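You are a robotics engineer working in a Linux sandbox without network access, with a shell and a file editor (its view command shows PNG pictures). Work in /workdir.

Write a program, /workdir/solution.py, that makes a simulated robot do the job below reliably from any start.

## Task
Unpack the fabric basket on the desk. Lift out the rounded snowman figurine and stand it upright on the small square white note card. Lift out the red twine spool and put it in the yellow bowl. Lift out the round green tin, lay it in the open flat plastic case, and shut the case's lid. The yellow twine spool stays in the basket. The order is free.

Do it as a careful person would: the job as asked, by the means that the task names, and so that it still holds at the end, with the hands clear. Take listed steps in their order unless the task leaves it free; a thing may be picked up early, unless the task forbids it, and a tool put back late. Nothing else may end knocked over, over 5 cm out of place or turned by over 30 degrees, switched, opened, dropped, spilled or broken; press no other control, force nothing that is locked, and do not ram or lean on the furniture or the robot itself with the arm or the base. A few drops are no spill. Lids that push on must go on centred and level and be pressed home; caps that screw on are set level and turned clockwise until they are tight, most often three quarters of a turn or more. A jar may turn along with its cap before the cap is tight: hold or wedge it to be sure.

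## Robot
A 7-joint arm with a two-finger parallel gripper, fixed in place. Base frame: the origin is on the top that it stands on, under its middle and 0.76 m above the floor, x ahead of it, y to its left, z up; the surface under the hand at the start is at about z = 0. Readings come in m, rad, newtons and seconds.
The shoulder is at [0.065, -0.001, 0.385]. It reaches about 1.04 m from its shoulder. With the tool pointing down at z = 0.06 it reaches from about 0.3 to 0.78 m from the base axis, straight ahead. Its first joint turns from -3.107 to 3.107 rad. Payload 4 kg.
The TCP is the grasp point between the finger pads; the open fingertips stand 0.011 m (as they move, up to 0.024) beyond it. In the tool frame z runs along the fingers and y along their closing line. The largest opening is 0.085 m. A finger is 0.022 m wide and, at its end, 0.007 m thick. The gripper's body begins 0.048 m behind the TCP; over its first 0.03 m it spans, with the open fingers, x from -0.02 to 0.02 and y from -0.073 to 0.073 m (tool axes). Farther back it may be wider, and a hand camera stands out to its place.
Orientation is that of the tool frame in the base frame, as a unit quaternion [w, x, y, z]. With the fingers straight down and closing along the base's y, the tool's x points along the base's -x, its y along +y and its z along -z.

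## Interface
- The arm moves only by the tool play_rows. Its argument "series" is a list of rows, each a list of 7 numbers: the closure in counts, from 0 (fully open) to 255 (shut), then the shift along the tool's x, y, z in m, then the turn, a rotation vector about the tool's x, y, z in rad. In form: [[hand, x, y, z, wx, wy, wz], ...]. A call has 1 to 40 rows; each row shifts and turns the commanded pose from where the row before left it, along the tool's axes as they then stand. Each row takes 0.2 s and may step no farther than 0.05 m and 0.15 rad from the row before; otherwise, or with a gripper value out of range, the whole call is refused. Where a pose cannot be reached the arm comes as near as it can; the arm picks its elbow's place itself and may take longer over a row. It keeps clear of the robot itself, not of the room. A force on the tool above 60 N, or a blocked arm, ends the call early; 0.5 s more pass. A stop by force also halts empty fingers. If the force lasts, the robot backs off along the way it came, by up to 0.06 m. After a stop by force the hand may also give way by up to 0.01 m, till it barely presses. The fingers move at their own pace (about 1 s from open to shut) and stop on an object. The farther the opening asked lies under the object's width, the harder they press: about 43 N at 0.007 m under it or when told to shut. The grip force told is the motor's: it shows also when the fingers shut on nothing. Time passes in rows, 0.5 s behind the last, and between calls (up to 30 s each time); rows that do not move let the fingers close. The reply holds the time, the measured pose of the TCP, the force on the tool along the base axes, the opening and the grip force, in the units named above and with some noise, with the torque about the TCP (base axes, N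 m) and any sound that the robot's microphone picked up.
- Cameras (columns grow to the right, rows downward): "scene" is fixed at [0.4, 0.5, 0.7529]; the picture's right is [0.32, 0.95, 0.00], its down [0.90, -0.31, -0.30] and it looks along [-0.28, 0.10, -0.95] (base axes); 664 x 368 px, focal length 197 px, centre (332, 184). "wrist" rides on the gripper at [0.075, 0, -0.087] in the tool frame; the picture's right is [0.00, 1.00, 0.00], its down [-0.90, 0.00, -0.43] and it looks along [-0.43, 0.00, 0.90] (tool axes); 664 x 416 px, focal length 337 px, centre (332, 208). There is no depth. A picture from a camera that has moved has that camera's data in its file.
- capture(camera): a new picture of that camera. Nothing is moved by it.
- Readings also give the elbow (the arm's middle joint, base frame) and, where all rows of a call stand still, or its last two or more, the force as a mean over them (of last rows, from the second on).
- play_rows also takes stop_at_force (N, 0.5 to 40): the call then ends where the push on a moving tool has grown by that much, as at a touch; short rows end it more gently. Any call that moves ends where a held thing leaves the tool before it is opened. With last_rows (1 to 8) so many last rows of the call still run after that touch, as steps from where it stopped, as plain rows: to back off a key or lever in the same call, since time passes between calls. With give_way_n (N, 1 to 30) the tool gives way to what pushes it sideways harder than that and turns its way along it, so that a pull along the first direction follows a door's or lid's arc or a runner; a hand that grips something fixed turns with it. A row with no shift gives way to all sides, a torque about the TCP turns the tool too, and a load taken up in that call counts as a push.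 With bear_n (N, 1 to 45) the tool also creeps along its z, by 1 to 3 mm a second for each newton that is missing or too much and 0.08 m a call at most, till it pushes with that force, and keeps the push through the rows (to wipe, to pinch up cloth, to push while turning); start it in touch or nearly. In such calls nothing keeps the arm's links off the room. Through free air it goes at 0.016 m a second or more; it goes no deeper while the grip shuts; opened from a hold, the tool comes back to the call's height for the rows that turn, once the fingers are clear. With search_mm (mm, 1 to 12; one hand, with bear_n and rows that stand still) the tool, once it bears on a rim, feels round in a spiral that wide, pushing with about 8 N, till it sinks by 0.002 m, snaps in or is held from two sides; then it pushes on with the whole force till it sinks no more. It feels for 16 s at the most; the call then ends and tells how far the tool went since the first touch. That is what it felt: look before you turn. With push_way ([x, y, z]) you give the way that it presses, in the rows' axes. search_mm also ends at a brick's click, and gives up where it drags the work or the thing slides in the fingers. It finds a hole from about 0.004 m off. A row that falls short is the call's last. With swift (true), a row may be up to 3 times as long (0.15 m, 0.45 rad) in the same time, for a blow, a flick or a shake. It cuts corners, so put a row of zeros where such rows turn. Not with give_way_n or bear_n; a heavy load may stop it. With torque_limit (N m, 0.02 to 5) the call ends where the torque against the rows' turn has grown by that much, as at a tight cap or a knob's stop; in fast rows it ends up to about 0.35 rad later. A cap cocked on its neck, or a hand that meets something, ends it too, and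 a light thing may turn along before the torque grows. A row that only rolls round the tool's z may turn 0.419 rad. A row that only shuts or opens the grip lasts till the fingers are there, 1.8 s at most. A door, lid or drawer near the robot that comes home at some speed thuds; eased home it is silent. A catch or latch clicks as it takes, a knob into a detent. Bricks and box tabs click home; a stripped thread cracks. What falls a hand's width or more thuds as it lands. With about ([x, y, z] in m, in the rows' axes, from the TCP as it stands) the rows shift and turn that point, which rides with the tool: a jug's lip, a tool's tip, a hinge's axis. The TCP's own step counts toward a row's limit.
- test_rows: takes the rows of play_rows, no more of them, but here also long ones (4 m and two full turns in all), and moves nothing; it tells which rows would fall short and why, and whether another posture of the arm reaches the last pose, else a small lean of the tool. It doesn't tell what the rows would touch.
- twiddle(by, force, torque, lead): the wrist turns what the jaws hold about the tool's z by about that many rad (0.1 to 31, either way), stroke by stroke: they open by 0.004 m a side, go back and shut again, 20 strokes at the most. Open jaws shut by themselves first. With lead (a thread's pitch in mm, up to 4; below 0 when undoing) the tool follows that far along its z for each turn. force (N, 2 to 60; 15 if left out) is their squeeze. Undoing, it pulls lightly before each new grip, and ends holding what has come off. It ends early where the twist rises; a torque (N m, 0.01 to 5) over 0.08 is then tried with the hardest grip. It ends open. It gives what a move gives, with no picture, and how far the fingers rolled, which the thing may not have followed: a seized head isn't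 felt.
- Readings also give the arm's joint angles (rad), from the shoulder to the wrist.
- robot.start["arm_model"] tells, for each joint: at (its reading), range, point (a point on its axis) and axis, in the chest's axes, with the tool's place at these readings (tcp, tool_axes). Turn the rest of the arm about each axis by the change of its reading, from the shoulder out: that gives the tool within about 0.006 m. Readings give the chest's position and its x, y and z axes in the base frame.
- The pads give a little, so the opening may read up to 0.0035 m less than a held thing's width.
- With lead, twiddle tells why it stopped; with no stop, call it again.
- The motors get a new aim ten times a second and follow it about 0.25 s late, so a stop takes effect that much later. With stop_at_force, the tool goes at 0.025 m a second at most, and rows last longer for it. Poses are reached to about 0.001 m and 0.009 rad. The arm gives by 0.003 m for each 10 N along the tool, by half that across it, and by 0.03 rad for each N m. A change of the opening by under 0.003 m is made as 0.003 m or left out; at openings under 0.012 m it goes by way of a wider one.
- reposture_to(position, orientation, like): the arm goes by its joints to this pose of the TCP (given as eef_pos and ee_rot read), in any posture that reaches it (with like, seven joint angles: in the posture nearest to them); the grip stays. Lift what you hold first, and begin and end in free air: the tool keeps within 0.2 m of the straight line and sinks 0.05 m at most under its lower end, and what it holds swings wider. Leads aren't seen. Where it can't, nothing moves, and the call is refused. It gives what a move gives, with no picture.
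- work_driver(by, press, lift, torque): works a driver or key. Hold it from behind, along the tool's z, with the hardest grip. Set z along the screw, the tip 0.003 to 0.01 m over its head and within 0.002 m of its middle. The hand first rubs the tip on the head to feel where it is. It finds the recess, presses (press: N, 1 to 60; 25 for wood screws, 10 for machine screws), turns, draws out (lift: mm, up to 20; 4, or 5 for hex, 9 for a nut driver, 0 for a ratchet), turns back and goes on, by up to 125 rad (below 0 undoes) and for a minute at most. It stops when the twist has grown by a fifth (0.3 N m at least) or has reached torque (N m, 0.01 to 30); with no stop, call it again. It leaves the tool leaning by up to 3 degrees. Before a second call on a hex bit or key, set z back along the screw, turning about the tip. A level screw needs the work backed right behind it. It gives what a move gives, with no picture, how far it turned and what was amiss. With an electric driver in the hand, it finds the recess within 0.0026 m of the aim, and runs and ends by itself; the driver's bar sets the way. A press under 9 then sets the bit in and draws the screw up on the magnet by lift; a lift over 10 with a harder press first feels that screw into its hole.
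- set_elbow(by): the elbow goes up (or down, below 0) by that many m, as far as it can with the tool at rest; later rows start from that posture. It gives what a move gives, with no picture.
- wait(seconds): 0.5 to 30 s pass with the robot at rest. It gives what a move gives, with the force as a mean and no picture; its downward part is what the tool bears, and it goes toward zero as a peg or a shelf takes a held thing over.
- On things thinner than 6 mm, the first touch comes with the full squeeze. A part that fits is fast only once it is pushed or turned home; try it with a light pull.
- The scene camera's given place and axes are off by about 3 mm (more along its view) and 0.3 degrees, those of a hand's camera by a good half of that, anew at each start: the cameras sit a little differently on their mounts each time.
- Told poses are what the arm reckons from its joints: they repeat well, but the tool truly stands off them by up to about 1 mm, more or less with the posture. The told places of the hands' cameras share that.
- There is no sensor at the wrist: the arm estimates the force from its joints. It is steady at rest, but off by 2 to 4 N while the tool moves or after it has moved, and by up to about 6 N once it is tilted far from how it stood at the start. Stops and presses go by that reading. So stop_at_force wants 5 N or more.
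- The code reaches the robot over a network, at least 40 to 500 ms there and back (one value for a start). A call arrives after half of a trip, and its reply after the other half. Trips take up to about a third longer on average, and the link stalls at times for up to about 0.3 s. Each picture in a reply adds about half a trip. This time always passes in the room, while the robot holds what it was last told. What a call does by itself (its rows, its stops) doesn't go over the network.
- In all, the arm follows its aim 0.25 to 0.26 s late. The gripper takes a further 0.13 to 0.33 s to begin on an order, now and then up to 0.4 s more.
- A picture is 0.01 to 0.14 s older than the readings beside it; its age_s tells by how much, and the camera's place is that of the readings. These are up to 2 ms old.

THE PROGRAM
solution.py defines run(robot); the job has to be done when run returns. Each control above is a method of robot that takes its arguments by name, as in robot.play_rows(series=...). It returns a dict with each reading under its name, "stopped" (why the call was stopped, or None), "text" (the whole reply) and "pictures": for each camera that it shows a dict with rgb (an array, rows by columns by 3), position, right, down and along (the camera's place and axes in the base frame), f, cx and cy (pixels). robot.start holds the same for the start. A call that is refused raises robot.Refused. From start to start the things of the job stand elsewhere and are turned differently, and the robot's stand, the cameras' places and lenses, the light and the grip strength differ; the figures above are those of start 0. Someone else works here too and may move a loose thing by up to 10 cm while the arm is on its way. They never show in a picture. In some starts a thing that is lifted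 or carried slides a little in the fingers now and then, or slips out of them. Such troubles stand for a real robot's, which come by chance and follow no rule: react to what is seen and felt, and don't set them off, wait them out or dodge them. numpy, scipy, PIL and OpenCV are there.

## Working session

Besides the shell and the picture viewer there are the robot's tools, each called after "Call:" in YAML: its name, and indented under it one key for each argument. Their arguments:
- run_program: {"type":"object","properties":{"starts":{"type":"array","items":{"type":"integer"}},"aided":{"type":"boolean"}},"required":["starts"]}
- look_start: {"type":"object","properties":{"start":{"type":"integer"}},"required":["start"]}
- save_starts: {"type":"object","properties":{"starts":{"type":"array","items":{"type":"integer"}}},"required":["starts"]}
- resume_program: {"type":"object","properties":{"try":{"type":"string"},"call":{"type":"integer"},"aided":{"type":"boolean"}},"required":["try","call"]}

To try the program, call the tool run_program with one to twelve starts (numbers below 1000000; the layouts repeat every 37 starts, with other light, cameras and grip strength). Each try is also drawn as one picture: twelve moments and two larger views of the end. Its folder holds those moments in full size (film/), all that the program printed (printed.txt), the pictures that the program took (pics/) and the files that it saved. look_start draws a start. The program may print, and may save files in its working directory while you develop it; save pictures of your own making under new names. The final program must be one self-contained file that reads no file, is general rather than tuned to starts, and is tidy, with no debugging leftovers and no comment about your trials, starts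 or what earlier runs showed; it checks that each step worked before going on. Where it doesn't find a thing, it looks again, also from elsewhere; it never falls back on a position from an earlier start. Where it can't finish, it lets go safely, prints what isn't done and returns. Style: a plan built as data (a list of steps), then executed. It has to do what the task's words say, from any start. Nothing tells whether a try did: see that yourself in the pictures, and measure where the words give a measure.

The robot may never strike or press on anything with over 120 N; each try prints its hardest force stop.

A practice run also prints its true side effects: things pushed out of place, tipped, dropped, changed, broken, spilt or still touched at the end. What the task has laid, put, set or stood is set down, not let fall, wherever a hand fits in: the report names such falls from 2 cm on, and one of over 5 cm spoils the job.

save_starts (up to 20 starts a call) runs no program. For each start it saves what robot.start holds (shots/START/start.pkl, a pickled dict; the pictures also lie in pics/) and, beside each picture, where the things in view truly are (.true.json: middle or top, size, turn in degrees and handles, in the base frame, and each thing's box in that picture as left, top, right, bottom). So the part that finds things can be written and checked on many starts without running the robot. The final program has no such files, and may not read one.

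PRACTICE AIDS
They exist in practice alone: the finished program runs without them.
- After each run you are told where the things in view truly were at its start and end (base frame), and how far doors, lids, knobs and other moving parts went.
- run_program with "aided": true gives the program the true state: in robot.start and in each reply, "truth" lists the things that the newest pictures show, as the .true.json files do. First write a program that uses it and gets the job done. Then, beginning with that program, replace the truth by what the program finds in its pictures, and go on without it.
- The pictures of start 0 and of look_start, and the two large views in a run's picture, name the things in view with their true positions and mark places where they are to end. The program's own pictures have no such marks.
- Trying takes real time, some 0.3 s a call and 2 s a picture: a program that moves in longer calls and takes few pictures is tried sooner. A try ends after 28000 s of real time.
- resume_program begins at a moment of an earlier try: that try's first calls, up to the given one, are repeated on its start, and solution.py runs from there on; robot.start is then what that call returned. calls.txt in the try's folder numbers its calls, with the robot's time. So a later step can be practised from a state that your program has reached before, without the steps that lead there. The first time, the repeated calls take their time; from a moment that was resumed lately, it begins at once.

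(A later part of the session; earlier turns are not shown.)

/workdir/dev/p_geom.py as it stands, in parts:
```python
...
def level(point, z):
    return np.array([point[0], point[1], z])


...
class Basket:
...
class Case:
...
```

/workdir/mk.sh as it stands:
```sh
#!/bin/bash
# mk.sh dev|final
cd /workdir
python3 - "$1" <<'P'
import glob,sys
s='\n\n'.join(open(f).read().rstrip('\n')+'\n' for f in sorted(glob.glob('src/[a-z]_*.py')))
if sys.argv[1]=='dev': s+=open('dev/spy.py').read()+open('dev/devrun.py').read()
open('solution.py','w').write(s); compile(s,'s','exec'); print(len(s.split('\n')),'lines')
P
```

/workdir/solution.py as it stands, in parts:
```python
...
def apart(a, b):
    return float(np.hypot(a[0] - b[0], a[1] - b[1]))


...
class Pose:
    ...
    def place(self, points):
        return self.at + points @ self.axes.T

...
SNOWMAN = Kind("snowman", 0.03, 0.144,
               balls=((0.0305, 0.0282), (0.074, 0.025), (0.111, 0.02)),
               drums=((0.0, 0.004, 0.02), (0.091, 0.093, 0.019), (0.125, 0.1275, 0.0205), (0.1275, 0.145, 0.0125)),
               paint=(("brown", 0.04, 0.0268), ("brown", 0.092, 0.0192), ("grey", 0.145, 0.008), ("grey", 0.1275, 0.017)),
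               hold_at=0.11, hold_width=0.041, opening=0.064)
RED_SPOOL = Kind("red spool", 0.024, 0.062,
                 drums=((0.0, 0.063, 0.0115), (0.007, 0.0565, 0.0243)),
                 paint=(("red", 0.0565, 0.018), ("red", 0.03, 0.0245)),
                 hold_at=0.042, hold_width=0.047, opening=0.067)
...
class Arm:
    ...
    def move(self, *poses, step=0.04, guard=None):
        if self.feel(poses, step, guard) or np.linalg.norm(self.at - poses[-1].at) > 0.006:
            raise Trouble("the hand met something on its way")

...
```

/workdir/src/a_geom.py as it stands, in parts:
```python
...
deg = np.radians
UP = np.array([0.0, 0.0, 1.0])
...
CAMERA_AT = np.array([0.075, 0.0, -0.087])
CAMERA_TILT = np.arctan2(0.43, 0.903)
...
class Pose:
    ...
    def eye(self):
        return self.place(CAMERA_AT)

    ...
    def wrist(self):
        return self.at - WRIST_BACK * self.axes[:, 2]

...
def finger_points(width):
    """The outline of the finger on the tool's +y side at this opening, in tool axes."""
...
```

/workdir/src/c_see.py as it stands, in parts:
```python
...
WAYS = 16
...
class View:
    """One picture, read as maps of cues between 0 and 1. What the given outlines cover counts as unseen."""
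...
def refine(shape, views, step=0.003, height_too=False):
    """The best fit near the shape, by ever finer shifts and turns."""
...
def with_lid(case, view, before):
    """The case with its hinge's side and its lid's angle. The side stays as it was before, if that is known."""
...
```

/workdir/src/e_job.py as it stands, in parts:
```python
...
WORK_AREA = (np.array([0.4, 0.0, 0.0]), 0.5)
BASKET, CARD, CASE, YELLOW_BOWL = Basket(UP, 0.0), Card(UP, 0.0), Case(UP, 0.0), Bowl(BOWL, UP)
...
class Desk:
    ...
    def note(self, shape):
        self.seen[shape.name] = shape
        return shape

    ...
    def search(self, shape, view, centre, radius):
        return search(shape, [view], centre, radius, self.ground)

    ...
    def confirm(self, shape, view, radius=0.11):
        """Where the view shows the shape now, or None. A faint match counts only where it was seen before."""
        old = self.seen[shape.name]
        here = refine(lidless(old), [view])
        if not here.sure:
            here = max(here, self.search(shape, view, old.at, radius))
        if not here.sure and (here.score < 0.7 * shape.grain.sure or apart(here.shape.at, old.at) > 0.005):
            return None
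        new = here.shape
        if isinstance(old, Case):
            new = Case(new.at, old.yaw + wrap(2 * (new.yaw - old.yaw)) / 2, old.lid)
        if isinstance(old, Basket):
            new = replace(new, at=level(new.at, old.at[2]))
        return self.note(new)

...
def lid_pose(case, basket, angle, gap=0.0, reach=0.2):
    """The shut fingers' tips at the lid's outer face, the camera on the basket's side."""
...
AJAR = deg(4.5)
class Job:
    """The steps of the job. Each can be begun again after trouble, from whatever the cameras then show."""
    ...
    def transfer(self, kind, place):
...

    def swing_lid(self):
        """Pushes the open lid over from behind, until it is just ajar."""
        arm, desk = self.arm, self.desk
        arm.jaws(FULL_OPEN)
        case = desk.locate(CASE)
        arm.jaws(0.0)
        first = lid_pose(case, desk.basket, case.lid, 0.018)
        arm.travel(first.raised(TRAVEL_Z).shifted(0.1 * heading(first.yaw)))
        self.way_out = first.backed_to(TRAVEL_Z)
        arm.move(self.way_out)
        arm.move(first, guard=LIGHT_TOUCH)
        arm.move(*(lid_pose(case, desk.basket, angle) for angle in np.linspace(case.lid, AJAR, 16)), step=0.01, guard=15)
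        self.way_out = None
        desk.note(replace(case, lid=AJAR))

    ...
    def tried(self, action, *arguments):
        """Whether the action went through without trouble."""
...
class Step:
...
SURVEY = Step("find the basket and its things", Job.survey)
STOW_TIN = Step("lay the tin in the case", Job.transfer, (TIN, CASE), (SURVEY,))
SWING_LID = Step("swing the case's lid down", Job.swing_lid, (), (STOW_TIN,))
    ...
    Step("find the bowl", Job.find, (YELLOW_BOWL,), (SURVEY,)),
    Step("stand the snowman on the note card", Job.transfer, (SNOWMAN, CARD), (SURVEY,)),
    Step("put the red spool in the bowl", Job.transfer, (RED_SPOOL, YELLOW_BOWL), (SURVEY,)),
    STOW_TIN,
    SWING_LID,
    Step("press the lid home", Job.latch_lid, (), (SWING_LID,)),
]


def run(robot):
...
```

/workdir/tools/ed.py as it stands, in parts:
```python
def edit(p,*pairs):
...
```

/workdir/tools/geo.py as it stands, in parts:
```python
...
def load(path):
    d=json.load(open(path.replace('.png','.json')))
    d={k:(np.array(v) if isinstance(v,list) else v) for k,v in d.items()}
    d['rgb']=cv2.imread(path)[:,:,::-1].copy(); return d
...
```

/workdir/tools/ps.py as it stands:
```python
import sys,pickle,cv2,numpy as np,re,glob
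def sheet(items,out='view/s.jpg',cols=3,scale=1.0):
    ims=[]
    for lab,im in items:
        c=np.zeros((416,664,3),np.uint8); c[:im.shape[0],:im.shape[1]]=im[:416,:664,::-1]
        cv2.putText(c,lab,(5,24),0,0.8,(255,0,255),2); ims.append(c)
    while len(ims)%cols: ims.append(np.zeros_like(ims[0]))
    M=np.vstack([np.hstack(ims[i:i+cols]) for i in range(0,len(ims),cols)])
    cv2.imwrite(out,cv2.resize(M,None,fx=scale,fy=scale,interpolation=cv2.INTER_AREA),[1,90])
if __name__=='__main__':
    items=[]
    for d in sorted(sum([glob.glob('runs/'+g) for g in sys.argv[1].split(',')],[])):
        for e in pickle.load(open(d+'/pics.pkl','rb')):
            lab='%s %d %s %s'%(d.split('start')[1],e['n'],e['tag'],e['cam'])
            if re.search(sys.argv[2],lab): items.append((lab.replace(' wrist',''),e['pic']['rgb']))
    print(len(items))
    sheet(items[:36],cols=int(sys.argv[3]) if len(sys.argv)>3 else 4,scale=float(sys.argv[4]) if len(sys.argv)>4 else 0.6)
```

View /workdir/view/s.jpg

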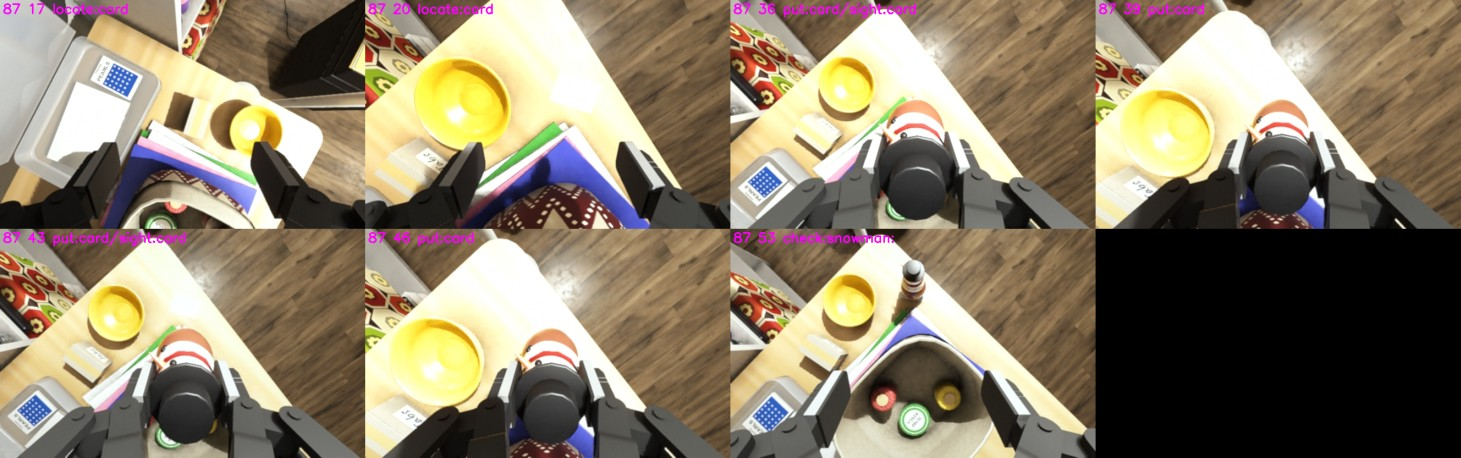

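```bash
cd /workdir && cat tools/ed.py && python3 - <<'P'
exec(open('tools/ed.py').read())
edit('src/e_job.py',
('''        if not here.sure:
            here = max(here, self.search(shape, view, old.at, radius))
''','''        if not here.sure:
            elsewhere = self.search(shape, view, old.at, radius)
            if apart(elsewhere.shape.at, old.at) < radius + 0.04:
                here = max(here, elsewhere)
'''),
('''    def swing_lid(self):
''','''    def review(self, kind, place):
        """Brings the thing back if it no longer rests on its place."""
        if not self.tried(Job.check, kind, place):
            self.transfer(kind, place)

    def swing_lid(self):
'''),
('''STOW_TIN = Step(''','''STAND_SNOWMAN = Step("stand the snowman on the note card", Job.transfer, (SNOWMAN, CARD), (SURVEY,))
STOW_SPOOL = Step("put the red spool in the bowl", Job.transfer, (RED_SPOOL, YELLOW_BOWL), (SURVEY,))
STOW_TIN = Step('''),
('''    Step("stand the snowman on the note card", Job.transfer, (SNOWMAN, CARD), (SURVEY,)),
    Step("put the red spool in the bowl", Job.transfer, (RED_SPOOL, YELLOW_BOWL), (SURVEY,)),
''','''    STAND_SNOWMAN,
    STOW_SPOOL,
'''),
('''    Step("press the lid home", Job.latch_lid, (), (SWING_LID,)),
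''','''    Step("press the lid home", Job.latch_lid, (), (SWING_LID,)),
    Step("see that the spool is still in the bowl", Job.review, (RED_SPOOL, YELLOW_BOWL), (STOW_SPOOL,)),
    Step("see that the snowman still stands on the card", Job.review, (SNOWMAN, CARD), (STAND_SNOWMAN,)),
'''))
P
./mk.sh final && python3 -m pyflakes solution.py; awk 'length>120{print FILENAME": "FNR": "length}' solution.py; tail -n 32 solution.py
```

```text
def edit(p,*pairs):
    s=open(p).read()
    for a,b in pairs:
        if isinstance(a,tuple):
            i=s.index(a[0]); j=s.index(a[1],i); s=s[:i]+b+s[j:]
        else:
            assert s.count(a)==1,(s.count(a),a)
            s=s.replace(a,b)
    open(p,'w').write(s)
1300 lines
solution.py: 191: 122
solution.py: 387: 122
solution.py: 586: 122
solution.py: 878: 121
solution.py: 900: 121
solution.py: 1199: 121
    arguments: tuple = ()
    needs: tuple = ()


SURVEY = Step("find the basket and its things", Job.survey)
STAND_SNOWMAN = Step("stand the snowman on the note card", Job.transfer, (SNOWMAN, CARD), (SURVEY,))
STOW_SPOOL = Step("put the red spool in the bowl", Job.transfer, (RED_SPOOL, YELLOW_BOWL), (SURVEY,))
STOW_TIN = Step("lay the tin in the case", Job.transfer, (TIN, CASE), (SURVEY,))
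SWING_LID = Step("swing the case's lid down", Job.swing_lid, (), (STOW_TIN,))
PLAN = [
    SURVEY,
    Step("find the case", Job.find, (CASE,), (SURVEY,)),
    Step("find the bowl", Job.find, (YELLOW_BOWL,), (SURVEY,)),
    STAND_SNOWMAN,
    STOW_SPOOL,
    STOW_TIN,
    SWING_LID,
    Step("press the lid home", Job.latch_lid, (), (SWING_LID,)),
    Step("see that the spool is still in the bowl", Job.review, (RED_SPOOL, YELLOW_BOWL), (STOW_SPOOL,)),
    Step("see that the snowman still stands on the card", Job.review, (SNOWMAN, CARD), (STAND_SNOWMAN,)),
]


def run(robot):
    """Goes through the plan, and then once more through what is left of it."""
    job, done = Job(robot), set()
    for step in 2 * PLAN:
        if step not in done and done.issuperset(step.needs) and job.carry_out(step):
            done.add(step)
    job.tried(Job.withdraw)
    undone = [step.what for step in PLAN if step not in done]
    print("not done: " + "; ".join(undone) if undone else "the job is done")
python3.13: No module named pyflakes
```

```bash
cd /workdir && awk 'length>120{print FILENAME": "FNR": "$0}' src/*.py; python3 - <<'P'
import ast,re,collections
s=open('solution.py').read(); t=ast.parse(s)
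names=collections.Counter(re.findall(r'[A-Za-z_]\w*',s))
defs=set()
for n in ast.walk(t):
    if isinstance(n,(ast.FunctionDef,ast.ClassDef)): defs.add(n.name)
    if isinstance(n,ast.Name) and isinstance(n.ctx,ast.Store): defs.add(n.id)
    if isinstance(n,ast.Attribute) and isinstance(n.ctx,ast.Store): defs.add(n.attr)
    if isinstance(n,ast.alias): defs.add(n.asname or n.name)
    if isinstance(n,ast.arg): defs.add(n.arg)
print([d for d in defs if names[d]<2])
P
```

```text
src/a_geom.py: 191:     wrist = [heading(turns(24)) * (0.056 if back < 0.16 else 0.048) - UP * back for back in np.arange(0.084, 0.36, 0.025)]
src/b_shapes.py: 183:                paint=(("brown", 0.04, 0.0268), ("brown", 0.092, 0.0192), ("grey", 0.145, 0.008), ("grey", 0.1275, 0.017)),
src/c_see.py: 97:                 v += rows * (np.round(np.arctan2(dv, du) * WAYS / (2 * np.pi)) % (len(layers) // rows)).astype(np.float32)
src/e_job.py: 98:             spot = np.average(spots, axis=0, weights=shine ** 4 * [apart(s, spots[shine.argmax()]) < 0.1 for s in spots])
src/e_job.py: 120:                     return self.note(with_lid(fit.shape, view, self.seen.get(CASE.name)) if shape is CASE else fit.shape)
src/e_job.py: 419:         arm.move(*(lid_pose(case, desk.basket, angle) for angle in np.linspace(case.lid, AJAR, 16)), step=0.01, guard=15)
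[]
```

```bash
cd /workdir && python3 - <<'P'
exec(open('tools/ed.py').read())
edit('src/a_geom.py',('''(0.056 if back < 0.16 else 0.048) - UP * back for back in np.arange(0.084, 0.36, 0.025)]''','''(0.056 if back < 0.16 else 0.048) - UP * back
             for back in np.arange(0.084, 0.36, 0.025)]'''))
edit('src/b_shapes.py',('''("brown", 0.092, 0.0192), ("grey", 0.145''','''("brown", 0.092, 0.0192),
                      ("grey", 0.145'''))
edit('src/c_see.py',('''                v += rows * (np.round(np.arctan2(dv, du) * WAYS / (2 * np.pi)) % (len(layers) // rows)).astype(np.float32)
''','''                layer = np.round(np.arctan2(dv, du) * WAYS / (2 * np.pi)) % (len(layers) // rows)
                v += rows * layer.astype(np.float32)
'''))
edit('src/e_job.py',('''            spot = np.average(spots, axis=0, weights=shine ** 4 * [apart(s, spots[shine.argmax()]) < 0.1 for s in spots])
''','''            patch = [apart(other, spots[shine.argmax()]) < 0.1 for other in spots]
            spot = np.average(spots, axis=0, weights=shine ** 4 * patch)
'''),
('''                    return self.note(with_lid(fit.shape, view, self.seen.get(CASE.name)) if shape is CASE else fit.shape)
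''','''                    before = self.seen.get(shape.name)
                    return self.note(with_lid(fit.shape, view, before) if shape is CASE else fit.shape)
'''),
('''        arm.move(*(lid_pose(case, desk.basket, angle) for angle in np.linspace(case.lid, AJAR, 16)), step=0.01, guard=15)
''','''        arc = [lid_pose(case, desk.basket, angle) for angle in np.linspace(case.lid, AJAR, 16)]
        arm.move(*arc, step=0.01, guard=15)
'''))
P
./mk.sh final; awk 'length>120' solution.py | wc -l
```

```text
1306 lines
0
```

Call:
run_program:
  starts: [200,203,206,209,212,215,228,230]

```text
start 200: the program ran to its end; ended at 248 s after 91 calls; force stops 0; side effects: desk window curtain2 is still touched; picture: runs/019_start200/film.png
truly, at the start (base frame, m): snowman figurine middle [0.46, 0.134, 0.109], turned 135.0 degrees; note card middle [0.64, 0.138, 0.0], turned 170.0 degrees; twine spool middle [0.396, 0.205, 0.068], turned 135.0 degrees; glazed bowl middle [0.608, 0.283, 0.026], turned 135.0 degrees; ring tin middle [0.339, 0.141, 0.049], turned 135.0 degrees; project case top [0.25, 0.422, 0.003], turned 45.0 degrees; project case lid middle [0.184, 0.487, 0.163], turned to 80.0 degrees (shut 0.0, open 88.0); grey curtain middle [0.111, 0.516, 0.672], its own corners [[-0.114, 0.314, 0.041], [0.307, 0.724, 0.037], [0.262, 0.699, 1.305], [-0.074, 0.363, 1.305]], 3% lying open; eraser middle [0.028, 0.255, 0.005], turned 165.0 degrees; paper pad middle [0.228, 0.401, 0.01], turned 51.0 degrees; project case middle [0.25, 0.422, 0.025], turned 45.0 degrees
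truly, at the end (base frame, m): snowman figurine middle [0.46, 0.134, 0.109], turned 135.0 degrees; note card middle [0.64, 0.138, 0.0], turned 170.0 degrees; twine spool middle [0.396, 0.205, 0.068], turned 135.0 degrees; glazed bowl middle [0.608, 0.283, 0.026], turned 135.0 degrees; ring tin middle [0.339, 0.141, 0.049], turned 135.0 degrees; project case top [0.25, 0.422, 0.003], turned 45.0 degrees; project case lid middle [0.184, 0.487, 0.163], turned to 80.0 degrees (shut 0.0, open 88.0); grey curtain middle [0.107, 0.519, 0.672], its own corners [[-0.105, 0.31, 0.041], [0.325, 0.706, 0.038], [0.262, 0.699, 1.305], [-0.074, 0.363, 1.305]], 3% lying open; paper pad middle [0.228, 0.401, 0.01], turned 51.0 degrees; project case middle [0.25, 0.422, 0.025], turned 45.0 degrees; pearl pack middle [0.331, 0.503, 0.009], turned 45.0 degrees; fabric basket middle [0.396, 0.141, 0.113], turned 135.0 degrees
truly, parts that move: project case lid turns from 0 (shut) to 88 (open) degrees: 80 at the start, 80 to 80 on the way, 80 at the end
trouble: the basket's things were not seen
trouble: the basket's things were not seen
trouble: the basket's things were not seen
trouble: the basket's things were not seen
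trouble: the basket's things were not seen
trouble: the basket's things were not seen
trouble: the basket's things were not seen
trouble: the basket's things were not seen
trouble: the basket's things were not seen
trouble: the basket's things were not seen
not done: find the basket and its things; find the case; find the bowl; stand the snowman on the note card; put the red spool in the bowl; lay the tin in the case; swing the case's lid down; press the lid home; see that the spool is still in the bowl; see that the snowman still stands on the card

start 203: the program ran to its end; ended at 338 s after 136 calls; force stops 0; side effects: none; picture: runs/019_start203/film.png
truly, at the start (base frame, m): snowman figurine middle [0.389, 0.205, 0.109], turned 135.0 degrees; note card middle [0.569, 0.209, 0.0], turned 170.0 degrees; twine spool middle [0.325, 0.276, 0.068], turned 135.0 degrees; glazed bowl middle [0.537, 0.354, 0.026], turned 135.0 degrees; ring tin middle [0.269, 0.212, 0.049], turned 135.0 degrees; project case top [0.179, 0.493, 0.003], turned 45.0 degrees; project case lid middle [0.114, 0.558, 0.163], turned to 80.0 degrees (shut 0.0, open 88.0); grey curtain middle [0.041, 0.584, 0.672], its own corners [[-0.183, 0.385, 0.041], [0.237, 0.794, 0.037], [0.192, 0.77, 1.305], [-0.144, 0.434, 1.305]], 3% lying open; fabric basket middle [0.325, 0.212, 0.113], turned 135.0 degrees
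truly, at the end (base frame, m): snowman figurine middle [0.569, 0.21, 0.073], turned 135.0 degrees; note card middle [0.569, 0.209, 0.0], turned 170.0 degrees; twine spool middle [0.537, 0.355, 0.038], turned 127.0 degrees; glazed bowl middle [0.537, 0.354, 0.026], turned 135.0 degrees; ring tin middle [0.188, 0.485, 0.028], turned 72.0 degrees; project case top [0.179, 0.493, 0.003], turned 45.0 degrees; project case lid middle [0.18, 0.492, 0.053], turned to -0.0 degrees (shut 0.0, open 88.0); fabric basket middle [0.325, 0.212, 0.113], turned 135.0 degrees; twine spool middle [0.325, 0.141, 0.068], turned 135.0 degrees; pocket folder middle [0.311, 0.219, 0.028], turned 52.0 degrees; pocket folder middle [0.315, 0.23, 0.022], turned 48.0 degrees; pocket folder middle [0.332, 0.233, 0.016], turned 44.0 degrees; pocket folder middle [0.329, 0.244, 0.01], turned 50.0 degrees; pocket folder middle [0.332, 0.255, 0.004], turned 42.0 degrees; tab box middle [0.421, 0.421, 0.028], turned 55.0 degrees; floor lamp neck middle [0.795, 0.317, 0.45], turned to -0.0 degrees (shut -100.0, open 0.0)
truly, parts that move: project case lid turns from 0 (shut) to 88 (open) degrees: 80 at the start, -0 to 80 on the way, -0 at the end; floor lamp neck turns from -100 (shut) to 0 (open) degrees: -0 at the start, -0 to -0 on the way, -0 at the end
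trouble: the red spool has moved
trouble: the tin slipped out of the fingers
the job is done

start 206: the program ran to its end; ended at 313 s after 127 calls; force stops 0; side effects: none; picture: runs/019_start206/film.png
truly, at the start (base frame, m): snowman figurine middle [0.354, 0.24, 0.109], turned 135.0 degrees; note card middle [0.534, 0.244, 0.0], turned 170.0 degrees; twine spool middle [0.29, 0.311, 0.068], turned 135.0 degrees; glazed bowl middle [0.502, 0.389, 0.026], turned 135.0 degrees; ring tin middle [0.233, 0.247, 0.049], turned 135.0 degrees; project case top [0.144, 0.528, 0.003], turned 45.0 degrees; project case lid middle [0.078, 0.593, 0.163], turned to 80.0 degrees (shut 0.0, open 88.0); fabric basket middle [0.29, 0.247, 0.113], turned 135.0 degrees; grey curtain middle [0.006, 0.619, 0.672], its own corners [[-0.219, 0.421, 0.041], [0.202, 0.829, 0.037], [0.156, 0.805, 1.305], [-0.18, 0.47, 1.305]], 3% lying open; tab box middle [0.385, 0.456, 0.028], turned 55.0 degrees; twine spool middle [0.29, 0.177, 0.068], turned 135.0 degrees; pocket folder middle [0.276, 0.255, 0.028], turned 52.0 degrees; pocket folder middle [0.279, 0.265, 0.022], turned 48.0 degrees; pocket folder middle [0.297, 0.269, 0.016], turned 44.0 degrees; pocket folder middle [0.293, 0.279, 0.01], turned 50.0 degrees; pocket folder middle [0.297, 0.29, 0.004], turned 42.0 degrees
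truly, at the end (base frame, m): snowman figurine middle [0.534, 0.242, 0.073], turned 116.0 degrees; note card middle [0.533, 0.244, 0.0], turned 170.0 degrees; twine spool middle [0.5, 0.388, 0.038], turned 127.0 degrees; glazed bowl middle [0.502, 0.389, 0.026], turned 135.0 degrees; ring tin middle [0.154, 0.518, 0.028], turned 106.0 degrees; project case top [0.144, 0.528, 0.003], turned 45.0 degrees; project case lid middle [0.144, 0.527, 0.053], turned to -0.0 degrees (shut 0.0, open 88.0); fabric basket middle [0.29, 0.247, 0.113], turned 135.0 degrees; twine spool middle [0.29, 0.177, 0.068], turned 135.0 degrees; pocket folder middle [0.276, 0.255, 0.028], turned 52.0 degrees; pocket folder middle [0.279, 0.265, 0.022], turned 48.0 degrees; pocket folder middle [0.297, 0.269, 0.016], turned 44.0 degrees; pocket folder middle [0.293, 0.279, 0.01], turned 50.0 degrees; pocket folder middle [0.297, 0.29, 0.004], turned 42.0 degrees; tab box middle [0.385, 0.456, 0.028], turned 55.0 degrees; floor lamp neck middle [0.759, 0.353, 0.45], turned to -0.0 degrees (shut -100.0, open 0.0)
truly, parts that move: project case lid turns from 0 (shut) to 88 (open) degrees: 80 at the start, -0 to 80 on the way, -0 at the end; floor lamp neck turns from -100 (shut) to 0 (open) degrees: -0 at the start, -0 to -0 on the way, -0 at the end
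trouble: the red spool has moved
the job is done

start 209: the program ran to its end; ended at 272 s after 113 calls; force stops 0; side effects: none; picture: runs/019_start209/film.png
truly, at the start (base frame, m): snowman figurine middle [0.46, 0.205, 0.109], turned 135.0 degrees; note card middle [0.64, 0.209, 0.0], turned 170.0 degrees; twine spool middle [0.396, 0.276, 0.068], turned 135.0 degrees; glazed bowl middle [0.608, 0.354, 0.026], turned 135.0 degrees; ring tin middle [0.339, 0.212, 0.049], turned 135.0 degrees; project case top [0.25, 0.493, 0.003], turned 45.0 degrees; project case lid middle [0.184, 0.558, 0.163], turned to 80.0 degrees (shut 0.0, open 88.0); grey curtain middle [0.112, 0.584, 0.672], its own corners [[-0.113, 0.385, 0.041], [0.308, 0.794, 0.037], [0.262, 0.77, 1.305], [-0.074, 0.434, 1.305]], 3% lying open
truly, at the end (base frame, m): snowman figurine middle [0.639, 0.208, 0.073], turned 135.0 degrees; note card middle [0.64, 0.209, 0.0], turned 170.0 degrees; twine spool middle [0.607, 0.353, 0.038], turned -164.0 degrees; glazed bowl middle [0.608, 0.354, 0.026], turned 135.0 degrees; ring tin middle [0.261, 0.483, 0.028], turned 106.0 degrees; project case top [0.25, 0.493, 0.003], turned 45.0 degrees; project case lid middle [0.251, 0.492, 0.053], turned to -0.0 degrees (shut 0.0, open 88.0); fabric basket middle [0.396, 0.212, 0.113], turned 135.0 degrees; twine spool middle [0.396, 0.141, 0.068], turned 135.0 degrees; pocket folder middle [0.382, 0.219, 0.028], turned 52.0 degrees; pocket folder middle [0.385, 0.23, 0.022], turned 48.0 degrees; pocket folder middle [0.403, 0.233, 0.016], turned 44.0 degrees; pocket folder middle [0.4, 0.244, 0.01], turned 50.0 degrees; pocket folder middle [0.403, 0.255, 0.004],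 turned 42.0 degrees; tab box middle [0.491, 0.421, 0.028], turned 55.0 degrees; floor lamp neck middle [0.865, 0.317, 0.45], turned to -0.0 degrees (shut -100.0, open 0.0)
truly, parts that move: project case lid turns from 0 (shut) to 88 (open) degrees: 80 at the start, -0 to 80 on the way, -0 at the end; floor lamp neck turns from -100 (shut) to 0 (open) degrees: -0 at the start, -0 to -0 on the way, -0 at the end
the job is done

start 212: the program ran to its end; ended at 289 s after 112 calls; force stops 0; side effects: none; picture: runs/019_start212/film.png
truly, at the start (base frame, m): snowman figurine middle [0.46, 0.205, 0.109], turned 135.0 degrees; note card middle [0.64, 0.209, 0.0], turned 170.0 degrees; twine spool middle [0.396, 0.276, 0.068], turned 135.0 degrees; glazed bowl middle [0.608, 0.354, 0.026], turned 135.0 degrees; ring tin middle [0.339, 0.212, 0.049], turned 135.0 degrees; project case top [0.25, 0.493, 0.003], turned 45.0 degrees; project case lid middle [0.184, 0.558, 0.163], turned to 80.0 degrees (shut 0.0, open 88.0); fabric basket middle [0.396, 0.212, 0.113], turned 135.0 degrees; twine spool middle [0.396, 0.141, 0.068], turned 135.0 degrees; pocket folder middle [0.382, 0.219, 0.028], turned 52.0 degrees; pocket folder middle [0.385, 0.23, 0.022], turned 48.0 degrees; pocket folder middle [0.403, 0.233, 0.016], turned 44.0 degrees; grey curtain middle [0.112, 0.584, 0.672], its own corners [[-0.113, 0.385, 0.041], [0.308, 0.794, 0.037], [0.262, 0.77, 1.305], [-0.074, 0.434, 1.305]], 3% lying open; pocket folder middle [0.4, 0.244, 0.01], turned 50.0 degrees; pocket folder middle [0.403, 0.255, 0.004], turned 42.0 degrees
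truly, at the end (base frame, m): snowman figurine middle [0.639, 0.21, 0.073], turned 141.0 degrees; note card middle [0.64, 0.209, 0.0], turned 170.0 degrees; twine spool middle [0.609, 0.351, 0.038], turned -150.0 degrees; glazed bowl middle [0.608, 0.354, 0.026], turned 135.0 degrees; ring tin middle [0.259, 0.483, 0.028], turned 111.0 degrees; project case top [0.25, 0.493, 0.003], turned 45.0 degrees; project case lid middle [0.251, 0.492, 0.053], turned to -0.0 degrees (shut 0.0, open 88.0); fabric basket middle [0.396, 0.212, 0.113], turned 135.0 degrees; twine spool middle [0.396, 0.142, 0.068], turned 135.0 degrees; pocket folder middle [0.382, 0.219, 0.028], turned 52.0 degrees; pocket folder middle [0.385, 0.23, 0.022], turned 48.0 degrees; pocket folder middle [0.403, 0.233, 0.016], turned 44.0 degrees; pocket folder middle [0.4, 0.244, 0.01], turned 50.0 degrees; pocket folder middle [0.403, 0.255, 0.004], turned 42.0 degrees; tab box middle [0.491, 0.421, 0.028], turned 55.0 degrees; floor lamp neck middle [0.865, 0.317, 0.45], turned to -0.0 degrees (shut -100.0, open 0.0)
truly, parts that move: project case lid turns from 0 (shut) to 88 (open) degrees: 80 at the start, -0 to 80 on the way, -0 at the end; floor lamp neck turns from -100 (shut) to 0 (open) degrees: -0 at the start, -0 to -0 on the way, -0 at the end
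the job is done

start 215: the program ran to its end; ended at 271 s after 117 calls; force stops 0; side effects: none; picture: runs/019_start215/film.png
truly, at the start (base frame, m): snowman figurine middle [0.354, 0.24, 0.109], turned 135.0 degrees; note card middle [0.534, 0.244, 0.0], turned 170.0 degrees; twine spool middle [0.29, 0.311, 0.068], turned 135.0 degrees; glazed bowl middle [0.502, 0.389, 0.026], turned 135.0 degrees; ring tin middle [0.233, 0.247, 0.049], turned 135.0 degrees; project case top [0.144, 0.528, 0.003], turned 45.0 degrees; project case lid middle [0.078, 0.593, 0.163], turned to 80.0 degrees (shut 0.0, open 88.0); grey curtain middle [0.006, 0.619, 0.672], its own corners [[-0.219, 0.421, 0.041], [0.202, 0.829, 0.037], [0.156, 0.805, 1.305], [-0.18, 0.47, 1.305]], 3% lying open; fabric basket middle [0.29, 0.247, 0.113], turned 135.0 degrees
truly, at the end (base frame, m): snowman figurine middle [0.536, 0.243, 0.073], turned 121.0 degrees; note card middle [0.534, 0.244, 0.0], turned 170.0 degrees; twine spool middle [0.502, 0.388, 0.038], turned -150.0 degrees; glazed bowl middle [0.502, 0.389, 0.026], turned 135.0 degrees; ring tin middle [0.154, 0.521, 0.028], turned 107.0 degrees; project case top [0.144, 0.528, 0.003], turned 45.0 degrees; project case lid middle [0.144, 0.527, 0.053], turned to 0.0 degrees (shut 0.0, open 88.0); fabric basket middle [0.29, 0.248, 0.113], turned 135.0 degrees; twine spool middle [0.29, 0.177, 0.068], turned 135.0 degrees; pocket folder middle [0.276, 0.255, 0.028], turned 52.0 degrees; pocket folder middle [0.279, 0.265, 0.022], turned 48.0 degrees; pocket folder middle [0.297, 0.269, 0.016], turned 44.0 degrees; pocket folder middle [0.293, 0.279, 0.01], turned 50.0 degrees; pocket folder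 middle [0.297, 0.29, 0.004], turned 42.0 degrees; tab box middle [0.385, 0.456, 0.028], turned 55.0 degrees; floor lamp neck middle [0.759, 0.353, 0.45], turned to -0.0 degrees (shut -100.0, open 0.0)
truly, parts that move: project case lid turns from 0 (shut) to 88 (open) degrees: 80 at the start, 0 to 80 on the way, 0 at the end; floor lamp neck turns from -100 (shut) to 0 (open) degrees: -0 at the start, -0 to -0 on the way, -0 at the end
the job is done

start 228: the program ran to its end; ended at 302 s after 115 calls; force stops 0; side effects: none; picture: runs/019_start228/film.png
truly, at the start (base frame, m): snowman figurine middle [0.424, 0.24, 0.109], turned 135.0 degrees; note card middle [0.605, 0.244, 0.0], turned 170.0 degrees; twine spool middle [0.361, 0.311, 0.068], turned 135.0 degrees; glazed bowl middle [0.573, 0.389, 0.026], turned 135.0 degrees; ring tin middle [0.304, 0.247, 0.049], turned 135.0 degrees; project case top [0.221, 0.554, 0.003], turned -134.0 degrees; project case lid middle [0.287, 0.491, 0.163], turned to 80.0 degrees (shut 0.0, open 88.0); floor lamp neck middle [0.83, 0.353, 0.45], turned to -0.0 degrees (shut -100.0, open 0.0); fabric basket middle [0.361, 0.247, 0.113], turned 135.0 degrees; twine spool middle [0.361, 0.177, 0.068], turned 135.0 degrees; pocket folder middle [0.347, 0.255, 0.028], turned 52.0 degrees; pocket folder middle [0.368, 0.269, 0.016], turned 44.0 degrees; pocket folder middle [0.35, 0.265, 0.022], turned 48.0 degrees; pocket folder middle [0.364, 0.279, 0.01], turned 50.0 degrees
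truly, at the end (base frame, m): snowman figurine middle [0.604, 0.243, 0.073], turned 135.0 degrees; note card middle [0.605, 0.244, 0.0], turned 170.0 degrees; twine spool middle [0.57, 0.388, 0.038], turned -155.0 degrees; glazed bowl middle [0.573, 0.389, 0.026], turned 135.0 degrees; ring tin middle [0.214, 0.559, 0.028], turned -135.0 degrees; project case top [0.221, 0.555, 0.003], turned -134.0 degrees; project case lid middle [0.22, 0.556, 0.053], turned to -0.0 degrees (shut 0.0, open 88.0); fabric basket middle [0.361, 0.248, 0.113], turned 135.0 degrees; twine spool middle [0.361, 0.177, 0.068], turned 135.0 degrees; pocket folder middle [0.347, 0.255, 0.028], turned 52.0 degrees; pocket folder middle [0.35, 0.265, 0.022], turned 48.0 degrees; pocket folder middle [0.368, 0.269, 0.016], turned 44.0 degrees; pocket folder middle [0.364, 0.279, 0.01], turned 50.0 degrees; pocket folder middle [0.368, 0.29, 0.004], turned 42.0 degrees; tab box middle [0.456, 0.456, 0.028], turned 55.0 degrees; floor lamp neck middle [0.83, 0.353, 0.45], turned to -0.0 degrees (shut -100.0, open 0.0)
truly, parts that move: project case lid turns from 0 (shut) to 88 (open) degrees: 80 at the start, -0 to 80 on the way, -0 at the end; floor lamp neck turns from -100 (shut) to 0 (open) degrees: -0 at the start, -0 to -0 on the way, -0 at the end
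the job is done

start 230: the program ran to its end; ended at 433 s after 166 calls; force stops 0; side effects: none; picture: runs/019_start230/film.png
truly, at the start (base frame, m): snowman figurine middle [0.495, 0.17, 0.109], turned 135.0 degrees; note card middle [0.675, 0.173, 0.0], turned 170.0 degrees; twine spool middle [0.431, 0.24, 0.068], turned 135.0 degrees; glazed bowl middle [0.643, 0.318, 0.026], turned 135.0 degrees; ring tin middle [0.375, 0.177, 0.049], turned 135.0 degrees; project case top [0.328, 0.527, 0.003], turned -136.0 degrees; project case lid middle [0.393, 0.462, 0.163], turned to 80.0 degrees (shut 0.0, open 88.0); fabric basket middle [0.431, 0.177, 0.113], turned 135.0 degrees; twine spool middle [0.431, 0.106, 0.068], turned 135.0 degrees
truly, at the end (base frame, m): snowman figurine middle [0.674, 0.173, 0.073], turned 135.0 degrees; note card middle [0.675, 0.173, 0.0], turned 170.0 degrees; twine spool middle [0.638, 0.316, 0.038], turned -154.0 degrees; glazed bowl middle [0.643, 0.318, 0.026], turned 135.0 degrees; ring tin middle [0.322, 0.537, 0.028], turned -74.0 degrees; project case top [0.328, 0.528, 0.003], turned -136.0 degrees; project case lid middle [0.327, 0.528, 0.053], turned to -0.0 degrees (shut 0.0, open 88.0); fabric basket middle [0.431, 0.177, 0.113], turned 135.0 degrees; twine spool middle [0.431, 0.106, 0.068], turned 135.0 degrees; pocket folder middle [0.417, 0.184, 0.028], turned 52.0 degrees; pocket folder middle [0.421, 0.194, 0.022], turned 48.0 degrees; pocket folder middle [0.438, 0.198, 0.016], turned 44.0 degrees; pocket folder middle [0.435, 0.209, 0.01], turned 50.0 degrees; pocket folder middle [0.438, 0.219, 0.004], turned 42.0 degrees; tab box middle [0.527, 0.385, 0.028], turned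 55.0 degrees; floor lamp neck middle [0.901, 0.282, 0.45], turned to -0.0 degrees (shut -100.0, open 0.0)
truly, parts that move: project case lid turns from 0 (shut) to 88 (open) degrees: 80 at the start, -0 to 80 on the way, -0 at the end; floor lamp neck turns from -100 (shut) to 0 (open) degrees: -0 at the start, -0 to -0 on the way, -0 at the end
trouble: the case was not found
trouble: the case was not found
the job is done
```

```bash
cd /workdir && cp solution.py dev/final_019.py && ls runs/019_start200 runs/019_start200/pics | head -n 30; ls runs/019_start200/pics | wc -l; head -n 14 runs/019_start200/calls.txt | cut -c1-200; ls runs/019_start230/pics | tr '\n' ' ' | sed 's/[0-9]*_[a-z]*.json //g'
```

```text
runs/019_start200:
calls.txt
film
film.png
pics
printed.txt
solution.py

runs/019_start200/pics:
000_scene.json
000_scene.png
000_wrist.json
000_wrist.png
002_wrist.json
002_wrist.png
005_wrist.json
005_wrist.png
007_wrist.json
007_wrist.png
011_wrist.json
011_wrist.png
014_wrist.json
014_wrist.png
016_wrist.json
016_wrist.png
018_wrist.json
018_wrist.png
022_wrist.json
022_wrist.png
025_wrist.json
84
1 4.4 s reposture_to
2 4.5 s capture
3 6.7 s reposture_to
4 6.8 s capture
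5 8.4 s reposture_to
6 8.5 s capture
7 15.9 s play_rows
8 16.0 s capture
9 30.4 s reposture_to
10 30.5 s capture
11 32.5 s reposture_to
12 32.6 s capture
13 34.3 s reposture_to
14 34.3 s capture
000_scene.png 000_wrist.png 002_wrist.png 005_wrist.png 007_wrist.png 010_wrist.png 011_scene.png 014_wrist.png 016_wrist.png 018_wrist.png 021_wrist.png 024_wrist.png 027_wrist.png 030_wrist.png 033_wrist.png 036_wrist.png 038_wrist.png 041_wrist.png 043_wrist.png 045_wrist.png 048_wrist.png 050_wrist.png 053_wrist.png 056_wrist.png 059_wrist.png 061_wrist.png 064_wrist.png 066_wrist.png 069_wrist.png 071_wrist.png 073_wrist.png 076_wrist.png 078_wrist.png 080_wrist.png 083_wrist.png 085_wrist.png 088_wrist.png 093_wrist.png 095_wrist.png 101_wrist.png 103_wrist.png 106_wrist.png 113_wrist.png 115_wrist.png 120_wrist.png 123_wrist.png 128_wrist.png 130_wrist.png 134_wrist.png 141_wrist.png 143_wrist.png 148_wrist.png 150_wrist.png 155_wrist.png 158_wrist.png 161_wrist.png 163_wrist.png 165_wrist.png 169_wrist.png 176_wrist.png 179_wrist.png 193_wrist.png 197_wrist.png 
```

View /workdir/runs/019_start200/film.png

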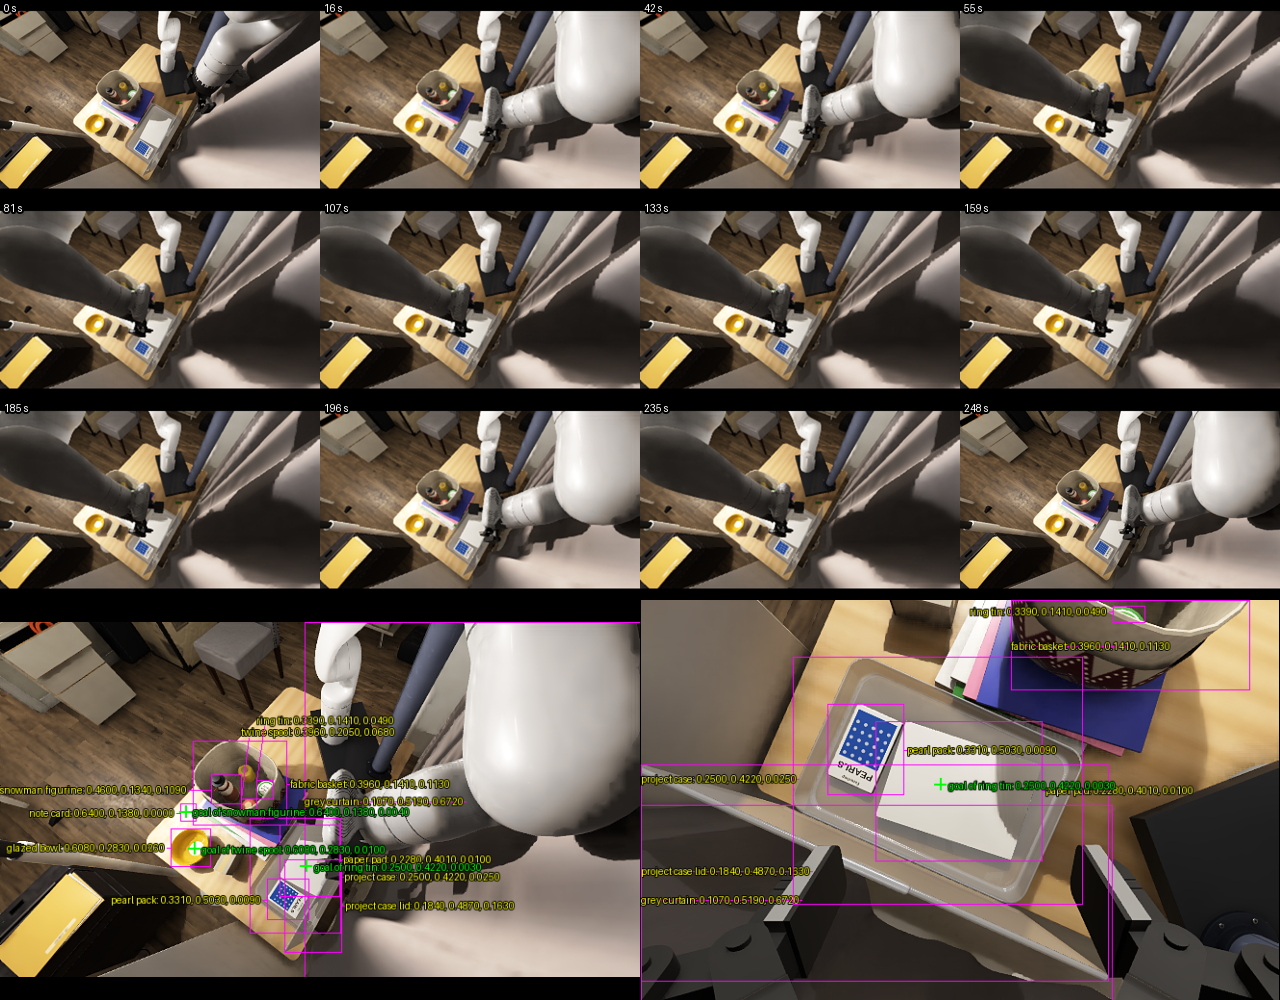

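```bash
cd /workdir && cat tools/data.py; cat runs/019_start200/pics/002_wrist.json; echo; ls shots | tr '\n' ' '; ls shots/0 shots/0/pics
```

```text
import pickle,glob,re,numpy as np,sys
sys.path.insert(0,'/workdir/tools')
def entries(g,pat='.'):
    for d in sorted(sum([glob.glob('/workdir/runs/'+x) for x in g.split(',')],[])):
        try: L=pickle.load(open(d+'/pics.pkl','rb'))
        except Exception: continue
        for e in L:
            e['run']=d.split('/')[-1]; e['lab']='%s %d %s %s'%(d.split('start')[-1],e['n'],e['tag'],e['cam'])
            if re.search(pat,e['lab']): yield e
def tr(e,name): return [t for t in e['truth'] or [] if t['name']==name]
{"position": [0.2069, 0.4116, 0.4712], "right": [0.3239, 0.9461, -0.0041], "down": [0.9461, -0.3239, 0.0044], "along": [0.0027, -0.0053, -1.0], "f": 337.3, "cx": 332.0, "cy": 208.0, "age_s": 0.019}
0 1 10 11 12 13 14 15 16 17 18 19 2 20 21 22 23 24 25 26 27 28 29 3 30 31 32 33 34 35 36 4 5 6 7 8 9 shots/0:
pics
start.pkl

shots/0/pics:
000_scene.json
000_scene.png
000_scene.true.json
000_wrist.json
000_wrist.png
000_wrist.true.json
```

```bash
cd /workdir && cat >> tools/lib.py <<'P'
import json
def png(run,name):
    p='/workdir/runs/%s/pics/%s'%(run,name); d=json.load(open(p+'.json')); d['rgb']=cv2.imread(p+'.png')[...,::-1].copy(); return d
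def pngview(run,name,width=.085):
    d=png(run,name)
    if 'scene' in name: return View(d)
    A=np.column_stack([d['right'],d['down'],d['along']]); c,s=np.cos(CAMERA_TILT),np.sin(CAMERA_TILT)
    R=A@np.array([[0,1,0],[-c,0,-s],[-s,0,c]]); at=np.array(d['position'])-R@CAMERA_AT; F=finger_points(width)
    return View(d,[at+(x*m)@R.T for m in ((1,1,1),(1,-1,1)) for x in (F[F[:,2]>-0.03],F[F[:,2]<-0.02])])
G0=lambda p:level(p,0)
def fm(f):
    s=f.shape; return '%.2f %s%s'%(f.score,np.round(s.at,3).tolist(),' y%.0f'%np.degrees(s.yaw) if hasattr(s,'yaw') else '')
P
cat > /tmp/a.py <<'P'
exec(open('/workdir/tools/lib.py').read())
r='019_start200'
V=[pngview(r,'000_scene'),pngview(r,'000_wrist')]
T=Basket(np.array([.396,.141,.196]),deg(135))
print('hint',fm(search(BASKET,V,*WORK_AREA,G0)),'true',fm(refine(T,V,height_too=True)),[fm(refine(T,[v],height_too=True)) for v in V])
v=pngview(r,'002_wrist'); print(fm(search(BASKET,[v],level(v.eye,0),.3,G0)))
r='019_start230'; C=Case(np.array([.328,.527,0]),deg(-136-90))
for n in sorted(glob.glob('/workdir/runs/'+r+'/pics/*wrist.png'))[:36]:
    n=n.split('/')[-1][:-4]; v=pngview(r,n)
    if apart(v.eye,C.at)<.25: print(n,v.eye.round(2),'true',fm(refine(C,[v])),'found',fm(search(CASE,[v],level(v.eye,0),.3,G0)))
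P
python3 /tmp/a.py; python3 - <<'P'
import sys; sys.path.insert(0,'/workdir/tools')
from ps import *
L=[('200 '+n,cv2.imread('runs/019_start200/pics/%s.png'%n)[...,::-1]) for n in ('000_scene','000_wrist','002_wrist')]+[('230 '+n,cv2.imread('runs/019_start230/pics/%s.png'%n)[...,::-1]) for n in ('014_wrist','016_wrist','018_wrist')]
sheet(L,cols=3,scale=.65)
P
```

```text
hint 0.33 [0.389, 0.145, 0.204] y138 true 0.30 [0.389, 0.145, 0.203] y138 ['0.41 [0.389, 0.143, 0.199] y138', '0.20 [0.403, 0.147, 0.196] y131']
0.46 [0.221, 0.405, 0.121] y49
014_wrist [0.36 0.41 0.47] true 0.35 [0.327, 0.527, 0.0] y-227 found 0.35 [0.327, 0.527, 0.0] y133
016_wrist [0.37 0.39 0.47] true 0.33 [0.327, 0.527, 0.0] y-226 found 0.33 [0.327, 0.528, 0.0] y134
024_wrist [0.36 0.41 0.47] true 0.36 [0.327, 0.527, 0.0] y-226 found 0.35 [0.327, 0.527, 0.0] y134
041_wrist [0.36 0.41 0.47] true 0.35 [0.327, 0.527, 0.0] y-227 found 0.35 [0.327, 0.527, 0.0] y133
043_wrist [0.37 0.39 0.47] true 0.32 [0.326, 0.528, 0.0] y-226 found 0.32 [0.327, 0.527, 0.0] y133
050_wrist [0.36 0.41 0.47] true 0.36 [0.327, 0.527, 0.0] y-226 found 0.36 [0.327, 0.527, 0.0] y134
069_wrist [0.36 0.41 0.47] true 0.35 [0.327, 0.527, 0.0] y-226 found 0.35 [0.327, 0.527, 0.0] y133
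071_wrist [0.37 0.39 0.47] true 0.32 [0.326, 0.528, 0.0] y-226 found 0.32 [0.326, 0.528, 0.0] y134
078_wrist [0.36 0.41 0.47] true 0.35 [0.327, 0.527, 0.0] y-227 found 0.35 [0.327, 0.527, 0.0] y134
080_wrist [0.33 0.53 0.47] true 0.50 [0.325, 0.529, 0.0] y-226 found 0.49 [0.325, 0.528, 0.0] y134
```

View /workdir/view/s.jpg

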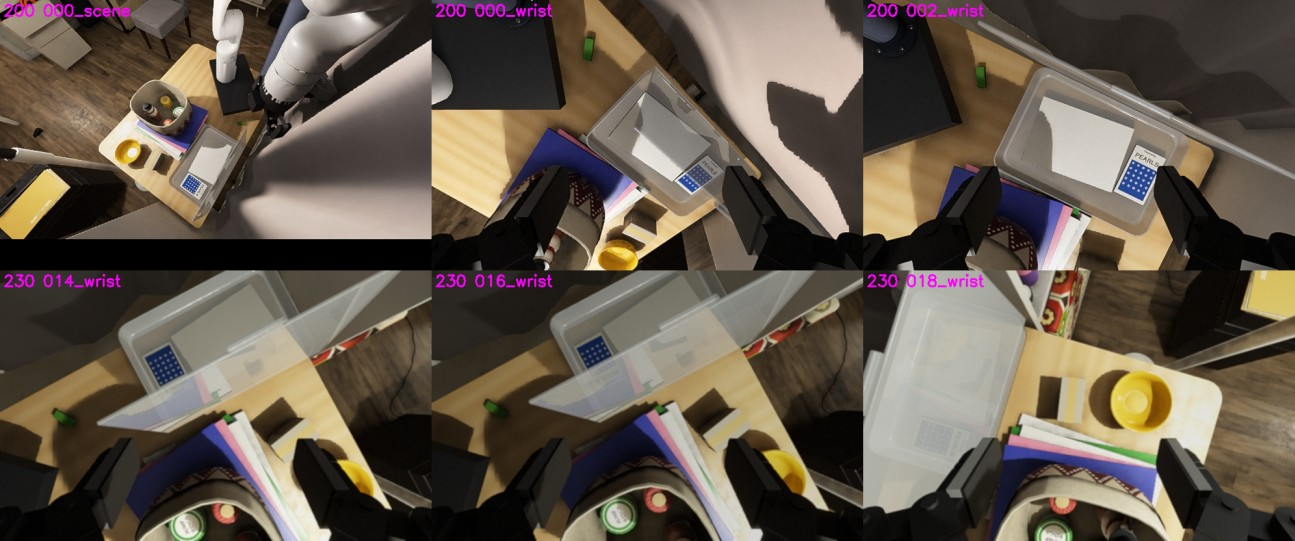

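Call:
save_starts:
  starts: [300,301,302,303,304,305,306,307,308,309,310,311,312,313,314,315,316,317,318,319]

```text
shots/300: start.pkl, pics/000_scene.true.json, pics/000_wrist.true.json
shots/301: start.pkl, pics/000_scene.true.json, pics/000_wrist.true.json
shots/302: start.pkl, pics/000_scene.true.json, pics/000_wrist.true.json
shots/303: start.pkl, pics/000_scene.true.json, pics/000_wrist.true.json
shots/304: start.pkl, pics/000_scene.true.json, pics/000_wrist.true.json
shots/305: start.pkl, pics/000_scene.true.json, pics/000_wrist.true.json
shots/306: start.pkl, pics/000_scene.true.json, pics/000_wrist.true.json
shots/307: start.pkl, pics/000_scene.true.json, pics/000_wrist.true.json
shots/308: start.pkl, pics/000_scene.true.json, pics/000_wrist.true.json
shots/309: start.pkl, pics/000_scene.true.json, pics/000_wrist.true.json
shots/310: start.pkl, pics/000_scene.true.json, pics/000_wrist.true.json
shots/311: start.pkl, pics/000_scene.true.json, pics/000_wrist.true.json
shots/312: start.pkl, pics/000_scene.true.json, pics/000_wrist.true.json
shots/313: start.pkl, pics/000_scene.true.json, pics/000_wrist.true.json
shots/314: start.pkl, pics/000_scene.true.json, pics/000_wrist.true.json
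shots/315: start.pkl, pics/000_scene.true.json, pics/000_wrist.true.json
shots/316: start.pkl, pics/000_scene.true.json, pics/000_wrist.true.json
shots/317: start.pkl, pics/000_scene.true.json, pics/000_wrist.true.json
shots/318: start.pkl, pics/000_scene.true.json, pics/000_wrist.true.json
shots/319: start.pkl, pics/000_scene.true.json, pics/000_wrist.true.json
```

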